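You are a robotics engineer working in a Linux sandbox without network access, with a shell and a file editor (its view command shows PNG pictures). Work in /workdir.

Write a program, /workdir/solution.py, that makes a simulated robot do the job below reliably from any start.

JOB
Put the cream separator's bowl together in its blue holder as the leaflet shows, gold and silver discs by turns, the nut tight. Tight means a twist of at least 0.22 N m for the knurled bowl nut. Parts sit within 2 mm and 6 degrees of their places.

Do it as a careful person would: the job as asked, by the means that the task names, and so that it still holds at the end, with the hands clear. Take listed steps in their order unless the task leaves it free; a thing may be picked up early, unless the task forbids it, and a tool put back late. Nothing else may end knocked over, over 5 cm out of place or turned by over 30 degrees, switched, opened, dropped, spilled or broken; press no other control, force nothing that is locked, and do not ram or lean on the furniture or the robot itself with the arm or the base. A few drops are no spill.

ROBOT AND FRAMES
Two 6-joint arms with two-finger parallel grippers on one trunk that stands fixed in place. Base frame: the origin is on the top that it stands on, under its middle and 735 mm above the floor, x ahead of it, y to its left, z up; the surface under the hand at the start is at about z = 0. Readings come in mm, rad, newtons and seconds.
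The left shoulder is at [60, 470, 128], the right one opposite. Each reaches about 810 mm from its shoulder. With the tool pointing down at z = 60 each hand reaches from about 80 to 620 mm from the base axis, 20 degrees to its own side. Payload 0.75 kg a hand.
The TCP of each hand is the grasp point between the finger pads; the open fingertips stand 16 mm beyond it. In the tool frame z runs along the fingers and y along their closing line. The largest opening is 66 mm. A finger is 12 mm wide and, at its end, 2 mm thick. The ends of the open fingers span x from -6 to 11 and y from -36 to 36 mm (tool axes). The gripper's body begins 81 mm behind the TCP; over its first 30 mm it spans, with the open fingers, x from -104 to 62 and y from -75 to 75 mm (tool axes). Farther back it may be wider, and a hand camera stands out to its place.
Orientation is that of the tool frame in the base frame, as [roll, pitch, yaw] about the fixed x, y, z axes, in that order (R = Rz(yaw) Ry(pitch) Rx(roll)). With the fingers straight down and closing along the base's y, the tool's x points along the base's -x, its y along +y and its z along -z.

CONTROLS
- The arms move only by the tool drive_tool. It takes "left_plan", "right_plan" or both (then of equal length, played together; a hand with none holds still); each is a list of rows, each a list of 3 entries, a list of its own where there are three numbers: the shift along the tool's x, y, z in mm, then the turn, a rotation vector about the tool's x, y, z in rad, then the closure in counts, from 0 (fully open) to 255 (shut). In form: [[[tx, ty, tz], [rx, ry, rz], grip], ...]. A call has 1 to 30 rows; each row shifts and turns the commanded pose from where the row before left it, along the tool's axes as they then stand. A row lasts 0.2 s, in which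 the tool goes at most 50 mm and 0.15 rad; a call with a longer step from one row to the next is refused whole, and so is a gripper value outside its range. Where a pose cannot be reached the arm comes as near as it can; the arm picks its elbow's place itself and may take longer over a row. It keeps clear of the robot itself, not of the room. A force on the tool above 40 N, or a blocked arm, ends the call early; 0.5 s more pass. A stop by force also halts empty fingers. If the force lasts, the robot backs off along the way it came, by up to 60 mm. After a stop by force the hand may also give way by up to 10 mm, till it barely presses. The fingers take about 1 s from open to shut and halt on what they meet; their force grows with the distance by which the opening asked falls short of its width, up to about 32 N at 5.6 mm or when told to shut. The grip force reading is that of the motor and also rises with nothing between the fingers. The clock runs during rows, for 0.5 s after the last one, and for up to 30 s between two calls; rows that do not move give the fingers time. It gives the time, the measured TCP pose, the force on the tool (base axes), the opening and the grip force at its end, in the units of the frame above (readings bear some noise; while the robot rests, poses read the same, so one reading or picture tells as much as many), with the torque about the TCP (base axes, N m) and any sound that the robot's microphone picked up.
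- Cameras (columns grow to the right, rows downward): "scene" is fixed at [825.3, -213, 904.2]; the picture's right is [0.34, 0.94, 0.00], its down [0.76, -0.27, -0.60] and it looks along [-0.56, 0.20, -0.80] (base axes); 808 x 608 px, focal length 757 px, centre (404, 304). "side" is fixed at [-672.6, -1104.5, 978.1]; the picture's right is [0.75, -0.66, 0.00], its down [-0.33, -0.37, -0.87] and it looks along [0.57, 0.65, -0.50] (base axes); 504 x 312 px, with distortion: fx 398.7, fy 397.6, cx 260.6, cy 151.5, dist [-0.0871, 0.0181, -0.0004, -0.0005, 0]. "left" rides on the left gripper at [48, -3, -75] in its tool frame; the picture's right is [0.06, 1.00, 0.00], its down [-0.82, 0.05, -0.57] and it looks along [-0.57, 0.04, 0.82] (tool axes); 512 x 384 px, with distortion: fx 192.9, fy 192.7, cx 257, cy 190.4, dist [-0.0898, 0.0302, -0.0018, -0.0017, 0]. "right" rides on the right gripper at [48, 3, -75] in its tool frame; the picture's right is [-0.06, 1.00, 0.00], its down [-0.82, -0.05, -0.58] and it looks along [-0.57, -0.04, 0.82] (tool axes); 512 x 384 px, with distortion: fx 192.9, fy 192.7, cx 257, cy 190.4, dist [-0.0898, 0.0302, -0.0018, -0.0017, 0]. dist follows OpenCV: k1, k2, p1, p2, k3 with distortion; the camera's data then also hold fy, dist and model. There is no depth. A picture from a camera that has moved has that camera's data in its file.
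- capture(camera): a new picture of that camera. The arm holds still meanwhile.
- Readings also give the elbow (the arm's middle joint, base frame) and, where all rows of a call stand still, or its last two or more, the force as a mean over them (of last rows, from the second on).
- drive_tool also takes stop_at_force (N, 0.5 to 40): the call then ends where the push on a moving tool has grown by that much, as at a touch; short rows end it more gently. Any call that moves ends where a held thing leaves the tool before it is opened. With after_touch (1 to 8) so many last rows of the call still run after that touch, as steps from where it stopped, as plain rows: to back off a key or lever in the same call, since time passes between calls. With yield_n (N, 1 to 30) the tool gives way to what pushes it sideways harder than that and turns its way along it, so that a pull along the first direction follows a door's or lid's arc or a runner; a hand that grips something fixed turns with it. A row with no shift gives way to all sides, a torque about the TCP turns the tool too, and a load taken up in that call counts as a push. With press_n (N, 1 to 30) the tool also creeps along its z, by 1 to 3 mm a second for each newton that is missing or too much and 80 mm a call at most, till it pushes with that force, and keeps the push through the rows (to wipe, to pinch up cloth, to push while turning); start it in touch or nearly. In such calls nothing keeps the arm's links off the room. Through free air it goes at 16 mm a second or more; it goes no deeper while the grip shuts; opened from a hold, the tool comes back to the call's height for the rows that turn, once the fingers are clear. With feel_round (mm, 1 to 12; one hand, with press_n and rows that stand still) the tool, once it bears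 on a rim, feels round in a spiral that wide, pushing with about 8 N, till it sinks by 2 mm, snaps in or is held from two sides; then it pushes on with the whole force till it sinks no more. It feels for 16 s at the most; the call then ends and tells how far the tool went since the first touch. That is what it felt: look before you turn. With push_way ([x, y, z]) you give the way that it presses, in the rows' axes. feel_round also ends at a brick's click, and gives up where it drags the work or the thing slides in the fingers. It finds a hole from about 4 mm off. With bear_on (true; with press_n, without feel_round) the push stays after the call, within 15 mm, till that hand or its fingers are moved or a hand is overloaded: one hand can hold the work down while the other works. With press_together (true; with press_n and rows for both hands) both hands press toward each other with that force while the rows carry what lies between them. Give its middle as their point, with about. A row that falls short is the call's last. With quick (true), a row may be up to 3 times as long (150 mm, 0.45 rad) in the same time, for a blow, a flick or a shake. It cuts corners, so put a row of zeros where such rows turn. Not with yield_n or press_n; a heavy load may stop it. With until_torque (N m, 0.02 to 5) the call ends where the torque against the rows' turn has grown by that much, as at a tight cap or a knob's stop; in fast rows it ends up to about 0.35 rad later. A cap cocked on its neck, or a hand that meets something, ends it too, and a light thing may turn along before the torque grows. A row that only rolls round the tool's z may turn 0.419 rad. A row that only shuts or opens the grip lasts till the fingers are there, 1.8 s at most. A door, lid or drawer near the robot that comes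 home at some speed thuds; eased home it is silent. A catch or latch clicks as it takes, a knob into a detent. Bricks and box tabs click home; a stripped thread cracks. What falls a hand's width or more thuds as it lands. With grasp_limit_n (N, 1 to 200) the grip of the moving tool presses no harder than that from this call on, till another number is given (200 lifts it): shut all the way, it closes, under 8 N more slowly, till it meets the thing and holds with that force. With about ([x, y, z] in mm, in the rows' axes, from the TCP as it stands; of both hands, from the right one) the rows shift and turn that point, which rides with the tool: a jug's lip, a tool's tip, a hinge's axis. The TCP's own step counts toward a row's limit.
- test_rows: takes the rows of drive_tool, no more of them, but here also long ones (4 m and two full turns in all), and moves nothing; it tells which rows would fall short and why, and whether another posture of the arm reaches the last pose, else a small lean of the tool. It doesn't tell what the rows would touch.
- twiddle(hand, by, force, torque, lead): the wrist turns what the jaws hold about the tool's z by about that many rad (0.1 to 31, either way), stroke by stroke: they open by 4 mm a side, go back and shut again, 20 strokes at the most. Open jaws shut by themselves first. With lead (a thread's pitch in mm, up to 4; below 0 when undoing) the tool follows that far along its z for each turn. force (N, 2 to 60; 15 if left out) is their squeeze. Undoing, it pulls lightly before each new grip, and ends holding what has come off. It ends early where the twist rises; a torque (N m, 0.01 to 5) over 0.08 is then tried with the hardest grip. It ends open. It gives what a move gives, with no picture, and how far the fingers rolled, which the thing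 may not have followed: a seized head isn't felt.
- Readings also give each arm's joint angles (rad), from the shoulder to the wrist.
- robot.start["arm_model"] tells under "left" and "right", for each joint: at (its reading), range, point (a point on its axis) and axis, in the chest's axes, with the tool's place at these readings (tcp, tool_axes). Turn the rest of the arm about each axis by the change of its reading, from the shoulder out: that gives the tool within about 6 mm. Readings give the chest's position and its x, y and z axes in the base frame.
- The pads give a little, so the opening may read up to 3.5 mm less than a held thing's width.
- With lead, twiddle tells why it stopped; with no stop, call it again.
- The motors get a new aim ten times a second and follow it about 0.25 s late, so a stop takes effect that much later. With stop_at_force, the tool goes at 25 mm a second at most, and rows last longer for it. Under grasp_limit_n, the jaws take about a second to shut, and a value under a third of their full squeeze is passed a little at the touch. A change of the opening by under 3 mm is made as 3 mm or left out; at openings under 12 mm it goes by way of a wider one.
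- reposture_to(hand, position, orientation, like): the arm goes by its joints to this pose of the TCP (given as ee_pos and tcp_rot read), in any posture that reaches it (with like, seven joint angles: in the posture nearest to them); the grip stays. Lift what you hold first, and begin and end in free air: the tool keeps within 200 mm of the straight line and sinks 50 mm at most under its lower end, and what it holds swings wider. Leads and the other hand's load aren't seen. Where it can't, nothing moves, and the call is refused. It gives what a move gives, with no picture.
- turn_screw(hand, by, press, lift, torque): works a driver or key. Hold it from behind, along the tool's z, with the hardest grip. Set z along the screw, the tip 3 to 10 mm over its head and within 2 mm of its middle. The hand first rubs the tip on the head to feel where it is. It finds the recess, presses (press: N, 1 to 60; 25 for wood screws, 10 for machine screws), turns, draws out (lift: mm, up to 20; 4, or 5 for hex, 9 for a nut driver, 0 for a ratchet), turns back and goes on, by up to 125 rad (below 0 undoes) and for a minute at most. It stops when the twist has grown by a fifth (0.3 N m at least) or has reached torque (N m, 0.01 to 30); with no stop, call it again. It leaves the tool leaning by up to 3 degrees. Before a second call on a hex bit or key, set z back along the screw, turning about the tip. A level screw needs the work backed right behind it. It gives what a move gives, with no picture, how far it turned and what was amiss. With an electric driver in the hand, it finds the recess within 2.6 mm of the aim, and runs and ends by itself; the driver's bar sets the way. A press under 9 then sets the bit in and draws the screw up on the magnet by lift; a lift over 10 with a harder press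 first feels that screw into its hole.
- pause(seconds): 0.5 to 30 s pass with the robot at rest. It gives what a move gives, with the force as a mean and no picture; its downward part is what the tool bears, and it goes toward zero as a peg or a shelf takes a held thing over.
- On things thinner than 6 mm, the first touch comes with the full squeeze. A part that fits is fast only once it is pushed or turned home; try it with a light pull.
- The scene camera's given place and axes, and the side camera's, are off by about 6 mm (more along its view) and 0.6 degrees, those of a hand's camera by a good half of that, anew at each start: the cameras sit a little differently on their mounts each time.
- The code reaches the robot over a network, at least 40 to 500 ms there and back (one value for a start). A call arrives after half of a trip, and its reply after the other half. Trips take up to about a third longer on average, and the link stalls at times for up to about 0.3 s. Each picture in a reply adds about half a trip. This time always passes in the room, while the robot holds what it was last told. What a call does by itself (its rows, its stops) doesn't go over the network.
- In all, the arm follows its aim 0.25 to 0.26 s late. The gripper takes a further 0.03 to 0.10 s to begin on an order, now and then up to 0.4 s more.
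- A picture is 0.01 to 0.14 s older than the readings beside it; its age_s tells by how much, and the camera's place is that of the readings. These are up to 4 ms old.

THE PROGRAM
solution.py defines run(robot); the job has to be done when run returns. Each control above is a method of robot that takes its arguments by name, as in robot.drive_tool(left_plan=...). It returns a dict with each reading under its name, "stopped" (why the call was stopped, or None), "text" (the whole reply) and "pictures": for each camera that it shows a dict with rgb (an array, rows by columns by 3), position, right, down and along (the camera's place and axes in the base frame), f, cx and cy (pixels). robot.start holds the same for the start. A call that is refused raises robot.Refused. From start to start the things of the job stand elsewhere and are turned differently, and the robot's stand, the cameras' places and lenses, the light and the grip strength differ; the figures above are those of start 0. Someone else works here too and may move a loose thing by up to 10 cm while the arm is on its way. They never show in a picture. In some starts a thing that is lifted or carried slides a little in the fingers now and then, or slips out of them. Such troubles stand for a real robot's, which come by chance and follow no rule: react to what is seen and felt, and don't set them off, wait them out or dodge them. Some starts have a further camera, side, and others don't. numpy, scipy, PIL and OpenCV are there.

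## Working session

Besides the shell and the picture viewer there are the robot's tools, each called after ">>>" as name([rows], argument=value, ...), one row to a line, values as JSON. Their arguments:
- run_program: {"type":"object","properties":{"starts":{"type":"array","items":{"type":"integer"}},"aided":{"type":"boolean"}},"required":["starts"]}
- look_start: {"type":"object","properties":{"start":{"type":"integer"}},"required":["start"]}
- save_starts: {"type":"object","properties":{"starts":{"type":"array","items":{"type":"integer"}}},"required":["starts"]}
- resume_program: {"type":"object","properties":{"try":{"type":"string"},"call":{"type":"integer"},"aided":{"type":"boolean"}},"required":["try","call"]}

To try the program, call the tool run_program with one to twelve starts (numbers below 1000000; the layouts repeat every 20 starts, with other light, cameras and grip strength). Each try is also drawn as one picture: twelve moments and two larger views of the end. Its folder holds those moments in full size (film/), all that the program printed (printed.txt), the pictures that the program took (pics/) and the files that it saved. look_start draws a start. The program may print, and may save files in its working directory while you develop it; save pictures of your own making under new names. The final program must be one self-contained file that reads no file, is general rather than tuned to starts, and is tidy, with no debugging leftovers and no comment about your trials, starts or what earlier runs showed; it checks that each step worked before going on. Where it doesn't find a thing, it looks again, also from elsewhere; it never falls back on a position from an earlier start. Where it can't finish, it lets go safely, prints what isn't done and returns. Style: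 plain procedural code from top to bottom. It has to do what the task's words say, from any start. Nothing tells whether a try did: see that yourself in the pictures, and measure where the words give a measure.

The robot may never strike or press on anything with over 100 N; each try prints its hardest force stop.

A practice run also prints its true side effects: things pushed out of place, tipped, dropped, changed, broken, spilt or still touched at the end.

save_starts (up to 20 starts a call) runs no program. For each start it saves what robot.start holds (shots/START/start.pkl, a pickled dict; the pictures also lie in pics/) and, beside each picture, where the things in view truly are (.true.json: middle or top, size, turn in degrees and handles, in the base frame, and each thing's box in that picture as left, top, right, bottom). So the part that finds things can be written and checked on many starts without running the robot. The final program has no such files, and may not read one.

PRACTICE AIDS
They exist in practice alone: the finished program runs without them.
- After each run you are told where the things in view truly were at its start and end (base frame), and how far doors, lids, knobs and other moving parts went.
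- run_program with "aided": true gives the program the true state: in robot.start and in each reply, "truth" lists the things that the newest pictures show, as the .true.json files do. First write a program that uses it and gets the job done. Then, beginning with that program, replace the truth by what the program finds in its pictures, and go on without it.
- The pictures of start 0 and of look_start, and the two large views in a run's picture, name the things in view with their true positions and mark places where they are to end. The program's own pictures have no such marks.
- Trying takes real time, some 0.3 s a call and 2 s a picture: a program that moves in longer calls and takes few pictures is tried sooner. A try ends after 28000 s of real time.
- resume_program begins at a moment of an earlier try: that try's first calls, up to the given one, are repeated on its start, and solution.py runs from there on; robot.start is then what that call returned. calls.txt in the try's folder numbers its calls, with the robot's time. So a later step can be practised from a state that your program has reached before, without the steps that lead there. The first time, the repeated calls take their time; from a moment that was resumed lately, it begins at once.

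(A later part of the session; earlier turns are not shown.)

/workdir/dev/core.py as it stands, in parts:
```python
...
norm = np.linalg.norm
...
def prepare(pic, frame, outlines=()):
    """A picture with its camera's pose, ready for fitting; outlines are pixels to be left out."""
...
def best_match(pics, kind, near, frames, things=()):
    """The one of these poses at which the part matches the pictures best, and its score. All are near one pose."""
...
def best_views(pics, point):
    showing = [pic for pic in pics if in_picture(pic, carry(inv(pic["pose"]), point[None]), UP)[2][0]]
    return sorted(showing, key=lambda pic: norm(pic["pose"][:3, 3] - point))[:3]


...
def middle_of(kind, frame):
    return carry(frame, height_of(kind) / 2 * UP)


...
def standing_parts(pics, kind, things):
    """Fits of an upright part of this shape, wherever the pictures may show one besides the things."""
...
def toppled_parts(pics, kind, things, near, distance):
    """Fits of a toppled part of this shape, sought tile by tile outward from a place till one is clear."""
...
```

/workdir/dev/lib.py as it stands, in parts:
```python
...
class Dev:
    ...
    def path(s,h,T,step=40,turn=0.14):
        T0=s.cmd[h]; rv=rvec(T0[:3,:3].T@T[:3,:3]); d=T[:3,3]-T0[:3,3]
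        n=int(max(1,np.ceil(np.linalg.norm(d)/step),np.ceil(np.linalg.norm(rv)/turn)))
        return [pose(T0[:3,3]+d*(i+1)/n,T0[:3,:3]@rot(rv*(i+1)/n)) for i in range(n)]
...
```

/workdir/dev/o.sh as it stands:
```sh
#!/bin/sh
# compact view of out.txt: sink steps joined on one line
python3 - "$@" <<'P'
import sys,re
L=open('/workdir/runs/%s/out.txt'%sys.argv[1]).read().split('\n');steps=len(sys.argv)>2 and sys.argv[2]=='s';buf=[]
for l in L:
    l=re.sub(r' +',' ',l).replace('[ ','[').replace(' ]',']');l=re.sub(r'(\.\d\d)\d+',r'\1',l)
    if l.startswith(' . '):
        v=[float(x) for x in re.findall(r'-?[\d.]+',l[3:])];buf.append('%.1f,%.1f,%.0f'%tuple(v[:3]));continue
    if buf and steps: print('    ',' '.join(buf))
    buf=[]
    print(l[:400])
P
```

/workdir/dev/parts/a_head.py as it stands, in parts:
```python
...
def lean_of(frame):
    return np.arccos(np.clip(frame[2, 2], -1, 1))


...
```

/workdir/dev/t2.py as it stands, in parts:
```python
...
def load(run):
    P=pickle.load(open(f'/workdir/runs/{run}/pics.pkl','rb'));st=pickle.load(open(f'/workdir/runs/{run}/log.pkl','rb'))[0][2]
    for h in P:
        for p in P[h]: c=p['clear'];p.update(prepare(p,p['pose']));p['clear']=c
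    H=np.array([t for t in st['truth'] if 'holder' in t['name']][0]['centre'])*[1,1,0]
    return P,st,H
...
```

```bash
cd /workdir; ls runs | tail -20; ls runs/030_114 | head -60; cat dev/s.sh; cat /tmp/ed.py; cat /tmp/c.py; cat /tmp/a.py; cat dev/pv.py
```

```text
028_start134
028_start135
028_start136
028_start137
029_start140
029_start143
029_start149
029_start150
029_start153
029_start154
029_start155
029_start156
029_start157
029_start158
030_start103
030_start107
030_start111
030_start114
030_start116
030_start118
#!/bin/sh
sh /workdir/dev/o.sh $1 | grep -E "^(DROP|STOCK|Trying|Stopped|put|The |Trace|#|pick|=====)" | grep -v thud | sed -e 's/Trying again: /T: /' -e 's/stopped in row/row/' -e 's/; the commanded.*//' | awk '/^=====/{h=$0;n=0;next} /^pick/{if(n==0){p=$0;next}} {if(n==0){print h; if(p)print p;p=""};n=1;print}' | cut -c1-${2:-170}
def sub(f,a,b):
    p='/workdir/dev/parts/'+f;s=open(p).read();assert s.count(a)==1,(f,a,s.count(a));open(p,'w').write(s.replace(a,b))
def between(f,a,b,new):
    p='/workdir/dev/parts/'+f;s=open(p).read();i=s.index(a);j=s.index(b,i) if b else len(s);open(p,'w').write(s[:i]+new+s[j:])
import sys,os; sys.path.insert(0,'/workdir/dev');os.chdir('/tmp')
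from replay import *
from pv import *
import core
core.note=lambda *a:None
def pics_of(run,k,n):
    cell=cell_at(run,k);r=cell['robot'];out=[]
    for i in sorted(r.files):
        if i>r.i and len(out)<n:
            rep=r.reply(i);name=list(rep['pictures'])[0];arm=[a for a in cell['arms'] if a['name']==name][0]
            j=i-1
            while name+'_width' not in r.L[j][2]: j-=1
            take_readings(arm,r.L[j][2]);pic=view_of(arm,rep['pictures'][name]);take_bearing(cell,arm,pic);out.append(pic)
    return out
if __name__=='__main__':
    def at(p,*e): return carry_edges(pose(np.r_[p,0]),np.vstack(e))
    a=pics_of('023_start6',13,1)[0];b=pics_of('023_start6',11,1)[0];c=pics_of('023_start6',2,1)[0];d=pics_of('023_start6',1,3)[2]
    show([crop(a,[-50,-310,12],22,380,[at([-50,-310],circle(5.5,9),circle(5.5,15))]),
      crop(b,[5,340,22],35,380,[at([5,340],circle(15,9),circle(15,26)),at([5,340],circle(9.5,36))]),
      crop(d,[80,-275,14],60,380,[at([80,-275],rectangle(40,15,19,2),rectangle(40,9,19,2))]),
      crop(d,[80,-170,14],35,380,[at([80,-170],rectangle(16,16,19,2),rectangle(16,16,9,2))])],4)
from c import *
import time
core.note=print
cell=cell_at('029_start154',1)
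ring=[p for p in cell['parts'] if p['name']=='ring'][0]
t=time.time();g=plan_grip(cell,ring,ring['frame']);print(g and (g[0]['name'],g[1:]),time.time()-t)
cell=cell_at('029_start158',5)
for a in cell['arms']: a['q']=posture_for(a,rest_pose(a))
rng=np.random.default_rng(1)
for name,lean,xy in [('gold disc',.9,(5,255)),('gold disc',.7,(50,120)),('gold disc',np.pi,(-40,110)),('gold disc',np.pi,(50,295)),('hood',1.57,(-90,-140)),('nut',np.pi,(-90,-280)),('top disc',np.pi,(50,287)),('top disc',1.97,(40,210)),('spindle',1.87,(100,-180)),('distributor',1.81,(0,-380))]:
    c=dict(cell,parts=[p for p in cell['parts'] if norm(p['frame'][:2,3]-xy)>45 and (p['name']!=name or 'gold' in name)]);kind=KINDS[name]
    F=[f for f in toppled_poses(kind) if abs(lean_of(f)-lean)<.06];f=pose(np.r_[xy,9])@F[rng.integers(len(F))]
    part={'name':name,'kind':kind,'frame':f,'seated':False};c['parts'].append(part)
    for rnd in range(3):
        t=time.time();g=plan_grip(c,part,part['frame']);direct=bool(g);g=g or any_grip(c,part)
        if not g: print(name,lean,'NO GRIP');break
        arm,h,tilt=g;hand=grip_pose(grip_of(kind,part['frame']),part['frame'],h,tilt)
        print(name,round(lean_of(part['frame']),2),'direct' if direct else '',arm['name'],'tau %.2f'%tilt,'hand tilt %.2f'%np.arccos(-hand[2,2]),posture_for(arm,hand),'%.1fs'%(time.time()-t))
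        if direct: break
        q=arm['q'];arm['q']=posture_for(arm,raised(hand,25));arm['held']=part;part['in hand']=inv(hand)@part['frame'];t=time.time()
        try: H=plan_release(c,arm)
        except Trouble as e: print(e);H=None
        arm['held']=None;arm['q']=q
        if H is None: break
        fr=H@part['in hand'];print('    release',fr[:3,3].round(),'lean %.2f'%lean_of(fr),'hand tilt %.2f'%np.arccos(-H[2,2]),'fall %.0f'%grounded(part,H)[1],posture_for(arm,H),'%.1fs'%(time.time()-t))
        if lean_of(fr)<1.2: break
        part['frame']=fr
import sys,pickle; sys.path.insert(0,'/workdir/dev')
from core import *
from PIL import Image
np.set_printoptions(precision=2,suppress=True,linewidth=200)
NAMES={'spindle':'bowl spindle','ring':'sealing ring','distributor':'milk distributor','hood':'bowl hood','nut':'knurled bowl nut','top disc':'necked top disc'}
def show(ims,cols=2,out='/workdir/dev/v.png'):
    h=max(i.shape[0] for i in ims);w=max(i.shape[1] for i in ims);rows=(len(ims)+cols-1)//cols
    W=np.zeros((rows*h,cols*w,3),np.uint8)
    for k,i in enumerate(ims): W[(k//cols)*h:(k//cols)*h+i.shape[0],(k%cols)*w:(k%cols)*w+i.shape[1]]=i
    Image.fromarray(W).save(out)
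def side_view(pic,base,half=40,z0=-5,z1=115,res=5,lines=True):
    # image on the vertical plane through the axis, facing the camera
    eye=pic['pose'][:3,3];d=eye-base;d[2]=0;d/=norm(d);r=np.cross(UP,d)
    u=np.arange(-half,half,1/res);z=np.arange(z1,z0,-1/res)
    P=base+u[None,:,None]*r+z[:,None,None]*UP
    uv=project(pic,carry(inv(pic['pose']),P)).astype(np.float32)
    im=cv2.remap(pic['rgb'],uv[...,0],uv[...,1],cv2.INTER_CUBIC)
    if lines:
        for zz in range(0,int(z1),10):
            for uu in range(-40,41,10): cv2.circle(im,(int((uu+half)*res),int((z1-zz)*res)),1,(255,0,0),-1)
    return im
def crop(pic,centre,size,n=400,edges=None,cols=None):
    c=carry(inv(pic['pose']),np.array(centre,float));px=project(pic,c);h=size*pic['f']/norm(c)*(norm(c)/c[2])**.7
    s=n/(2*h);M=np.array([[s,0,n/2-s*px[0]],[0,s,n/2-s*px[1]]])
    im=cv2.warpAffine(pic['rgb'],M,(n,n),flags=cv2.INTER_CUBIC)
    if edges is not None:
        for k,e in enumerate(edges):
            p,_,ok=in_picture(pic,*np.hsplit(carry_edges(inv(pic['pose']),e),2))
            for q in p[ok]: cv2.circle(im,tuple(np.round(M@np.r_[q,1]).astype(int)),1,[(255,0,0),(0,255,0),(0,255,255),(255,0,255)][k%4],-1)
    return im
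def base_of(st,H,kind):
    t=[t for t in st['truth'] if t['name']==NAMES[kind]][0]
    return np.r_[t['centre'][:2],t['foot_top_z'][0]]-Hls: cannot access 'runs/030_114': No such file or directory
```

```bash
cd /workdir; python3 - <<'E'
import pickle,glob,numpy as np
for d in sorted(glob.glob('runs/030_*')):
    try: L=pickle.load(open(glob.glob(d+'/**/log.pkl',recursive=True)[0],'rb'))
    except Exception as e: print(d,e); continue
    T=L[0][2]['truth']
    H=np.array([t['centre'] for t in T if 'holder' in t['name']][0])*[1,1,0]
    for t in T:
        if 'leaflet' in t['name'] or 'board' in t['name']: print(d,{k:(np.round(np.array(v)-H).tolist() if k=='centre' else v) for k,v in t.items()})
E
```

```text
runs/030_start103 {'name': 'separator parts board', 'centre': [10.0, 0.0, 20.0], 'size': [880.0, 300.0, 40.0], 'yaw': -90.0, 'tilt': 0, 'foot_top_z': [0.0, 40.0]}
runs/030_start107 {'name': 'separator parts board', 'centre': [10.0, 0.0, 20.0], 'size': [880.0, 300.0, 40.0], 'yaw': -90.0, 'tilt': 0, 'foot_top_z': [0.0, 40.0]}
runs/030_start111 {'name': 'separator parts board', 'centre': [10.0, 0.0, 20.0], 'size': [880.0, 300.0, 40.0], 'yaw': -90.0, 'tilt': 0, 'foot_top_z': [0.0, 40.0]}
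runs/030_start114 {'name': 'separator parts board', 'centre': [10.0, 0.0, 20.0], 'size': [880.0, 300.0, 40.0], 'yaw': -90.0, 'tilt': 0, 'foot_top_z': [0.0, 40.0]}
runs/030_start116 {'name': 'separator parts board', 'centre': [10.0, 0.0, 20.0], 'size': [880.0, 300.0, 40.0], 'yaw': -90.0, 'tilt': 0, 'foot_top_z': [0.0, 40.0]}
runs/030_start118 {'name': 'separator parts board', 'centre': [10.0, 0.0, 20.0], 'size': [880.0, 300.0, 40.0], 'yaw': -90.0, 'tilt': 0, 'foot_top_z': [0.0, 40.0]}
```

View /workdir/start0/pics/000_side.png

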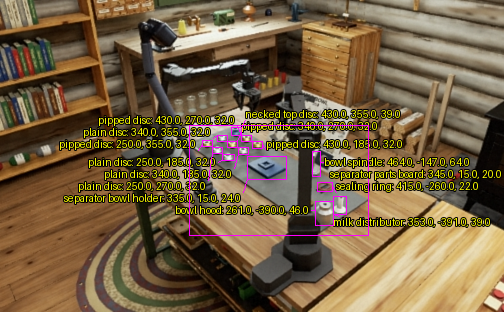

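View /workdir/start0/pics/000_scene.png

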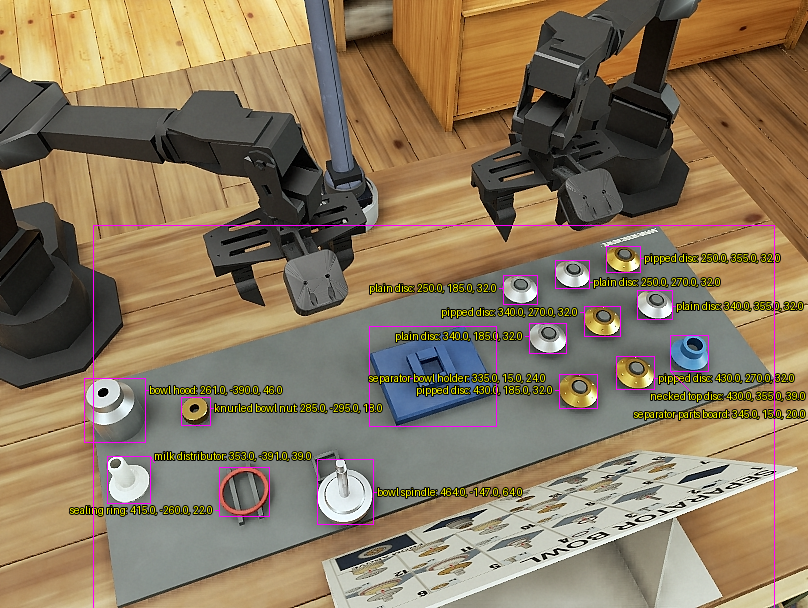

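```bash
cd /workdir; python3 - <<'E'
import pickle,glob,numpy as np
for d in sorted(glob.glob('runs/030_*')):
    L=pickle.load(open(glob.glob(d+'/**/log.pkl',recursive=True)[0],'rb'))
    T=L[0][2]['truth']
    H=np.array([t['centre'] for t in T if 'holder' in t['name']][0])*[1,1,0]
    seen=set()
    for l in L:
        for t in l[2].get('truth') or []:
            if not any(k in t['name'] for k in('disc','board','holder','ring','nut','hood','spindle','distrib')) and t['name'] not in seen:
                seen.add(t['name']);print(d,H,{k:(np.round(np.array(v)-H).tolist() if k=='centre' else v) for k,v in t.items()})
E
ls runs/030_start114
```

```text
runs/030_start103 [335. -35.   0.] {'name': 'separator bowl leaflet', 'centre': [285.0, 0.0, 133.0], 'size': [420.0, 193.0, 265.0], 'yaw': -90.0, 'tilt': 0, 'foot_top_z': [0.0, 265.0]}
runs/030_start107 [335. -85.   0.] {'name': 'separator bowl leaflet', 'centre': [281.0, 2.0, 133.0], 'size': [420.0, 193.0, 265.0], 'yaw': -89.0, 'tilt': 0, 'foot_top_z': [0.0, 265.0]}
runs/030_start111 [335. -85.   0.] {'name': 'separator bowl leaflet', 'centre': [276.0, -20.0, 133.0], 'size': [420.0, 193.0, 265.0], 'yaw': -91.0, 'tilt': 0, 'foot_top_z': [0.0, 265.0]}
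runs/030_start114 [335.  15.   0.] {'name': 'separator bowl leaflet', 'centre': [287.0, 24.0, 133.0], 'size': [420.0, 193.0, 265.0], 'yaw': -90.0, 'tilt': 0, 'foot_top_z': [0.0, 265.0]}
runs/030_start114 [335.  15.   0.] {'name': 'lantern leaflet', 'centre': [249.0, 345.0, -192.0], 'size': [420.0, 193.0, 265.0], 'yaw': -90.0, 'tilt': 0, 'foot_top_z': [-325.0, -60.0]}
runs/030_start116 [335.  15.   0.] {'name': 'separator bowl leaflet', 'centre': [285.0, 0.0, 133.0], 'size': [420.0, 193.0, 265.0], 'yaw': -90.0, 'tilt': 0, 'foot_top_z': [0.0, 265.0]}
runs/030_start118 [335. -85.   0.] {'name': 'separator bowl leaflet', 'centre': [285.0, 0.0, 133.0], 'size': [420.0, 193.0, 265.0], 'yaw': -90.0, 'tilt': 0, 'foot_top_z': [0.0, 265.0]}
calls.txt
cell0.pkl
cell1.pkl
cell10.pkl
cell11.pkl
cell12.pkl
cell13.pkl
cell2.pkl
cell3.pkl
cell4.pkl
cell5.pkl
cell6.pkl
cell7.pkl
cell8.pkl
cell9.pkl
film
film.png
log.pkl
out.txt
pics
printed.txt
solution.py
stock1.pkl
stock10.pkl
stock11.pkl
stock12.pkl
stock13.pkl
stock14.pkl
stock15.pkl
stock16.pkl
stock17.pkl
stock18.pkl
stock19.pkl
stock2.pkl
stock3.pkl
stock4.pkl
stock5.pkl
stock6.pkl
stock7.pkl
stock8.pkl
stock9.pkl
```

```bash
cd /tmp; cat > e1.py <<'E'
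import sys,os,glob,pickle,time; sys.path.insert(0,'/workdir/dev')
from pv import *
import core
core.note=lambda *a:None
TN={'spindle':'spindle','ring':'ring','distributor':'distributor','disc':' disc','top disc':'top disc','hood':'hood','nut':'nut'}
def load(f):
    pics,kind,things,near,T=pickle.load(open(f,'rb'))
    out=[]
    for p in pics:
        q=prepare(p,p['pose']);q['clear']=p['clear'];out.append(q)
    T=[t for t in T if t['name'].endswith(TN[kind]) and (kind!='disc' or 'top' not in t['name'])]
    T=[t for t in T if all(k!=kind or norm((middle_of(k,fr)-t['centre'])[:2])>9 for k,fr in things)]
    return out,kind,things,near,T
if __name__=='__main__':
    res={}
    fs=sorted(glob.glob('/workdir/runs/030_*/stock*.pkl'))[int(sys.argv[1])::2]
    for f in fs:
        pics,kind,things,near,T=load(f);t=time.time()
        old=core.CLEAR_FIT;core.CLEAR_FIT=.7
        a=standing_parts(pics,kind,things);b=toppled_parts(pics,kind,things,near,140. if len(near)==3 else 280.)
        res[f]=(kind,T,a,b,time.time()-t)
        pickle.dump(res,open('e1_%s.pkl'%sys.argv[1],'wb'))
E
ls /workdir/runs/030_*/stock*.pkl | wc -l; export OMP_NUM_THREADS=1 OPENBLAS_NUM_THREADS=1; (timeout 560 python3 e1.py 0 & timeout 560 python3 e1.py 1; wait); ls -la e1_*
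```

```text
91
-rw-r--r-- 1 agent agent 6043 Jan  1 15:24 e1_0.pkl
-rw-r--r-- 1 agent agent 5666 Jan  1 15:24 e1_1.pkl
```

```bash
cd /tmp; python3 - <<'E'
import pickle
for i in (0,1):
    r=pickle.load(open('e1_%d.pkl'%i,'rb'))
    print([(f[-22:],v[0],round(v[-1])) for f,v in r.items()])
E
top -bn1 | head -12; grep -h "cpu" /workdir/runs/030_*/printed.txt
```

```text
[('30_start103/stock1.pkl', 'spindle', 51), ('30_start103/stock3.pkl', 'spindle', 118), ('30_start103/stock5.pkl', 'spindle', 117), ('30_start103/stock7.pkl', 'spindle', 91), ('30_start103/stock9.pkl', 'spindle', 110), ('30_start107/stock2.pkl', 'ring', 11), ('30_start107/stock4.pkl', 'ring', 5), ('30_start107/stock6.pkl', 'ring', 2), ('30_start107/stock8.pkl', 'ring', 2), ('30_start111/stock1.pkl', 'spindle', 46)]
[('30_start103/stock2.pkl', 'spindle', 117), ('30_start103/stock4.pkl', 'spindle', 123), ('30_start103/stock6.pkl', 'spindle', 95), ('30_start103/stock8.pkl', 'spindle', 94), ('30_start107/stock1.pkl', 'spindle', 44), ('30_start107/stock3.pkl', 'ring', 23), ('30_start107/stock5.pkl', 'ring', 11), ('30_start107/stock7.pkl', 'ring', 2), ('30_start107/stock9.pkl', 'ring', 2), ('30_start111/stock2.pkl', 'distributor', 19)]
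top - 15:24:45 up 17:58,  0 users,  load average: 1.69, 1.70, 0.99
Tasks: 78 total, 1 running, 77 sleep, 0 d-sleep, 0 stopped, 0 zombie
%Cpu(s):  0.0 us,  0.0 sy,  0.0 ni, 97.6 id,  2.4 wa,  0.0 hi,  0.0 si,  0.0 st 
MiB Mem :   3984.7 total,   3444.8 free,    372.8 used,    408.4 buff/cache     
MiB Swap:      0.0 total,      0.0 free,      0.0 used.   3612.0 avail Mem 

  PID USER      PR  NI    VIRT    RES    SHR S  %CPU  %MEM     TIME+ COMMAND
  447 643       20   0    7672   1124    988 S   5.0   0.0   0:02.17 memfd:sea+
    1 root      10 -10   66076  13820   9960 S   0.0   0.3   4:11.68 process_a+
    2 root      20   0       0      0      0 S   0.0   0.0   0:00.01 kthreadd
    3 root      20   0       0      0      0 S   0.0   0.0   0:00.00 pool_work+
    4 root       0 -20       0      0      0 I   0.0   0.0   0:00.00 kworker/R+
None calls 173 cpu 1200
None calls 286 cpu 140
None calls 266 cpu 289
None calls 1126 cpu 421
None calls 856 cpu 657
None calls 1344 cpu 479
```

```bash
cd /tmp; sed -i "s/pics,kind,things,near,T=load(f);t=time.time()/pics,kind,things,near,T=load(f);t=time.time()\n        if len(near)<3 and kind in('spindle','distributor'): continue/" e1.py; export OMP_NUM_THREADS=1 OPENBLAS_NUM_THREADS=1; (timeout 570 python3 e1.py 0 & timeout 570 python3 e1.py 1; wait); cat > e2.py <<'E'
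from e1 import *
res={}
for i in (0,1): res.update(pickle.load(open('e1_%d.pkl'%i,'rb')))
print(len(res))
for f in sorted(res):
    kind,T,a,b,t=res[f]
    pics,kind,things,near,T=load(f)
    out=[];seen=[]
    for src,p in sorted([('s',p) for p in a]+[('t',p) for p in b],key=lambda x:-x[1]['support']):
        m=middle_of(kind,p['frame']);l=np.degrees(lean_of(p['frame']))
        if any(norm(m-o[0])<5 and abs(l-o[1])<15 for o in seen): continue
        seen.append((m,l))
        hit=[t for t in T if norm((m-t['centre'])[:2])<12]
        tag='X' if not hit else 'OK' if abs(hit[0]['tilt']-l)<12 and abs(hit[0]['centre'][2]-m[2])<6 else 'x%d'%hit[0]['tilt']
        views=best_views(pics,m);sc=best_match(views,kind,p['frame'],p['frame'][None],things)[1]
        out.append('%s%s(%d,%d,%d)%d° %.2f/%.2f'%(tag,src,*m,l,p['support'],sc))
    if out or len(near)==3: print(f.split('start')[1][:-4].replace('/stock','.'),kind[:4],len(pics),' | '.join(out[:3]), '' if any(o.startswith('OK') for o in out) else ('T',[(t['centre'].round().astype(int).tolist(),t['tilt']) for t in T][:2]))
E
```

```text
(no output)
```

```bash
cd /tmp; python3 e2.py
```

```text
51
103.1 spin 4  ('T', [([186, -32, 54], 47)])Traceback (most recent call last):
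  File "/tmp/e2.py", line 15, in <module>
    views=best_views(pics,m);sc=best_match(views,kind,p['frame'],p['frame'][None],things)[1]
                                ~~~~~~~~~~^^^^^^^^^^^^^^^^^^^^^^^^^^^^^^^^^^^^^^^^^^^^^^^
  File "/workdir/dev/core.py", line 931, in best_match
    scores = totals / np.maximum(counts, 0.8 * counts.max())
                                               ^^^^^^^^^^
AttributeError: 'int' object has no attribute 'max'
```

```bash
cd /tmp; sed -i 's/views=best_views(pics,m);/views=best_views(pics,m) or pics;/' e2.py; python3 e2.py
```

```text
51
103.1 spin 4  ('T', [([186, -32, 54], 47)])
107.1 spin 4 OKs(100,-198,64)1° 0.77/0.76 
107.2 ring 4  ('T', [([66, -282, 20], 18)])
107.4 ring 5 OKs(66,-282,20)16° 0.80/0.90 
107.5 ring 4 OKs(66,-282,19)16° 0.81/0.91 
107.6 ring 4 OKt(65,-282,20)19° 0.84/0.91 
107.7 ring 4 OKs(65,-282,20)17° 0.85/0.92 
107.8 ring 4 OKs(66,-282,20)17° 0.85/0.92 
107.9 ring 4 OKs(65,-282,20)18° 0.83/0.91 
111.1 spin 4 OKs(110,-139,62)0° 0.64/0.72 
111.2 dist 4 Xs(4,174,47)2° 0.51/0.36 ('T', [([239, -273, 17], 104)])
111.3 dist 4  ('T', [([239, -273, 17], 104)])
111.6 dist 4 OKt(239,-272,16)103° 0.74/0.63 
111.7 dist 4 OKt(239,-272,16)102° 0.71/0.62 
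111.8 dist 4 OKt(239,-272,16)103° 0.72/0.62 
111.9 dist 4 OKt(239,-273,16)103° 0.74/0.61 
114.1 spin 4 OKs(29,-237,63)0° 0.75/0.76 
114.10 top  5 OKs(132,359,23)1° 0.77/0.75 
114.11 top  4 OKs(119,387,22)0° 0.89/0.88 
114.12 nut 4  ('T', [([-149, -29, 13], 31)])
114.13 nut 5 Xt(-165,470,12)89° 0.53/0.35 | Xt(-182,438,18)90° 0.52/0.54 | Xt(164,12,23)103° 0.51/0.42 ('T', [([-149, -29, 13], 31)])
114.14 nut 4 Xt(-92,542,16)103° 0.52/0.62 ('T', [([-149, -29, 13], 31)])
114.15 nut 4 Xt(-135,391,26)94° 0.60/0.68 ('T', [([-149, -29, 13], 31)])
114.16 nut 4 Xt(-138,416,27)84° 0.54/0.63 | Xt(-234,419,16)92° 0.53/0.43 | Xt(-90,528,14)100° 0.50/0.63 ('T', [([-149, -29, 13], 31)])
114.17 nut 4  ('T', [([-149, -29, 13], 31)])
114.18 nut 5 Xt(-165,466,13)88° 0.54/0.35 | Xt(-182,427,16)91° 0.53/0.55 ('T', [([-149, -29, 13], 31)])
114.19 nut 4 Xt(-136,364,23)97° 0.59/0.65 | Xt(-136,357,22)97° 0.56/0.63 | Xt(-92,568,16)102° 0.53/0.55 ('T', [([-149, -29, 13], 31)])
114.2 dist 4 OKs(-104,-4,40)0° 0.83/0.76 
114.3 disc 4 OKs(76,179,27)37° 0.69/0.75 | x0s(-83,176,22)3° 0.55/0.66 | x0t(-83,167,17)163° 0.52/0.57 
114.4 disc 4 OKs(-84,169,32)0° 0.89/0.82 | Xs(93,-262,21)17° 0.52/0.53 | Xs(46,-246,33)28° 0.52/0.43 
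114.5 disc 4 OKs(-105,5,16)0° 0.70/0.68 | Xt(-118,127,32)58° 0.58/0.34 
114.6 disc 4 Xs(86,-256,29)29° 0.58/0.62 | Xs(52,-250,32)29° 0.52/0.52 ('T', [([14, 243, 31], 44)])
114.7 disc 4 Xt(-118,130,32)58° 0.57/0.35 ('T', [([14, 243, 31], 44), ([-66, 335, 30], 39)])
114.8 disc 5 OKt(-66,334,29)40° 0.74/0.77 | OKt(13,242,30)43° 0.61/0.72 
114.9 top  4  ('T', [([133, 359, 22], 0)])
116.1 spin 4 OKs(15,-112,63)0° 0.74/0.78 
116.10 disc 5 OKt(-89,245,31)47° 0.67/0.61 | Xt(-191,492,20)51° 0.61/0.62 | Xt(-190,487,24)52° 0.60/0.62 
116.11 disc 5 Xt(-214,-378,23)55° 0.53/0.34 ('T', [([207, 244, 6], 0)])
116.12 disc 4 Xs(-99,-149,34)1° 0.64/0.24 ('T', [([207, 244, 6], 0)])
116.13 disc 5 Xt(-190,490,21)51° 0.59/0.61 ('T', [([207, 244, 6], 0)])
116.14 disc 5 Xt(181,-130,16)34° 0.61/0.62 | Xs(-36,59,14)1° 0.57/0.51 | Xt(179,-150,18)34° 0.51/0.54 ('T', [([207, 244, 6], 0)])
116.15 disc 4 Xs(65,-183,20)12° 0.50/0.56 ('T', [([207, 244, 6], 0)])
116.16 disc 5 OKs(205,244,6)0° 0.73/0.65 | Xt(-191,491,21)51° 0.62/0.63 | Xt(161,107,28)45° 0.51/0.44 
116.17 disc 4 OKs(206,244,4)5° 0.76/0.72 
116.18 disc 4 OKs(206,244,5)0° 0.91/0.74 
116.19 disc 4 OKs(206,244,5)0° 0.91/0.73 
116.2 disc 4 OKs(57,149,14)0° 0.90/0.86 | Xs(59,-244,27)31° 0.55/0.57 
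116.3 disc 4 OKs(35,184,25)29° 0.71/0.64 
116.4 disc 4 Xt(-151,-98,36)61° 0.50/0.51 ('T', [([-88, 180, 31], 48)])
116.5 disc 4 Xt(19,59,27)53° 0.64/0.55 ('T', [([-88, 180, 31], 48)])
```

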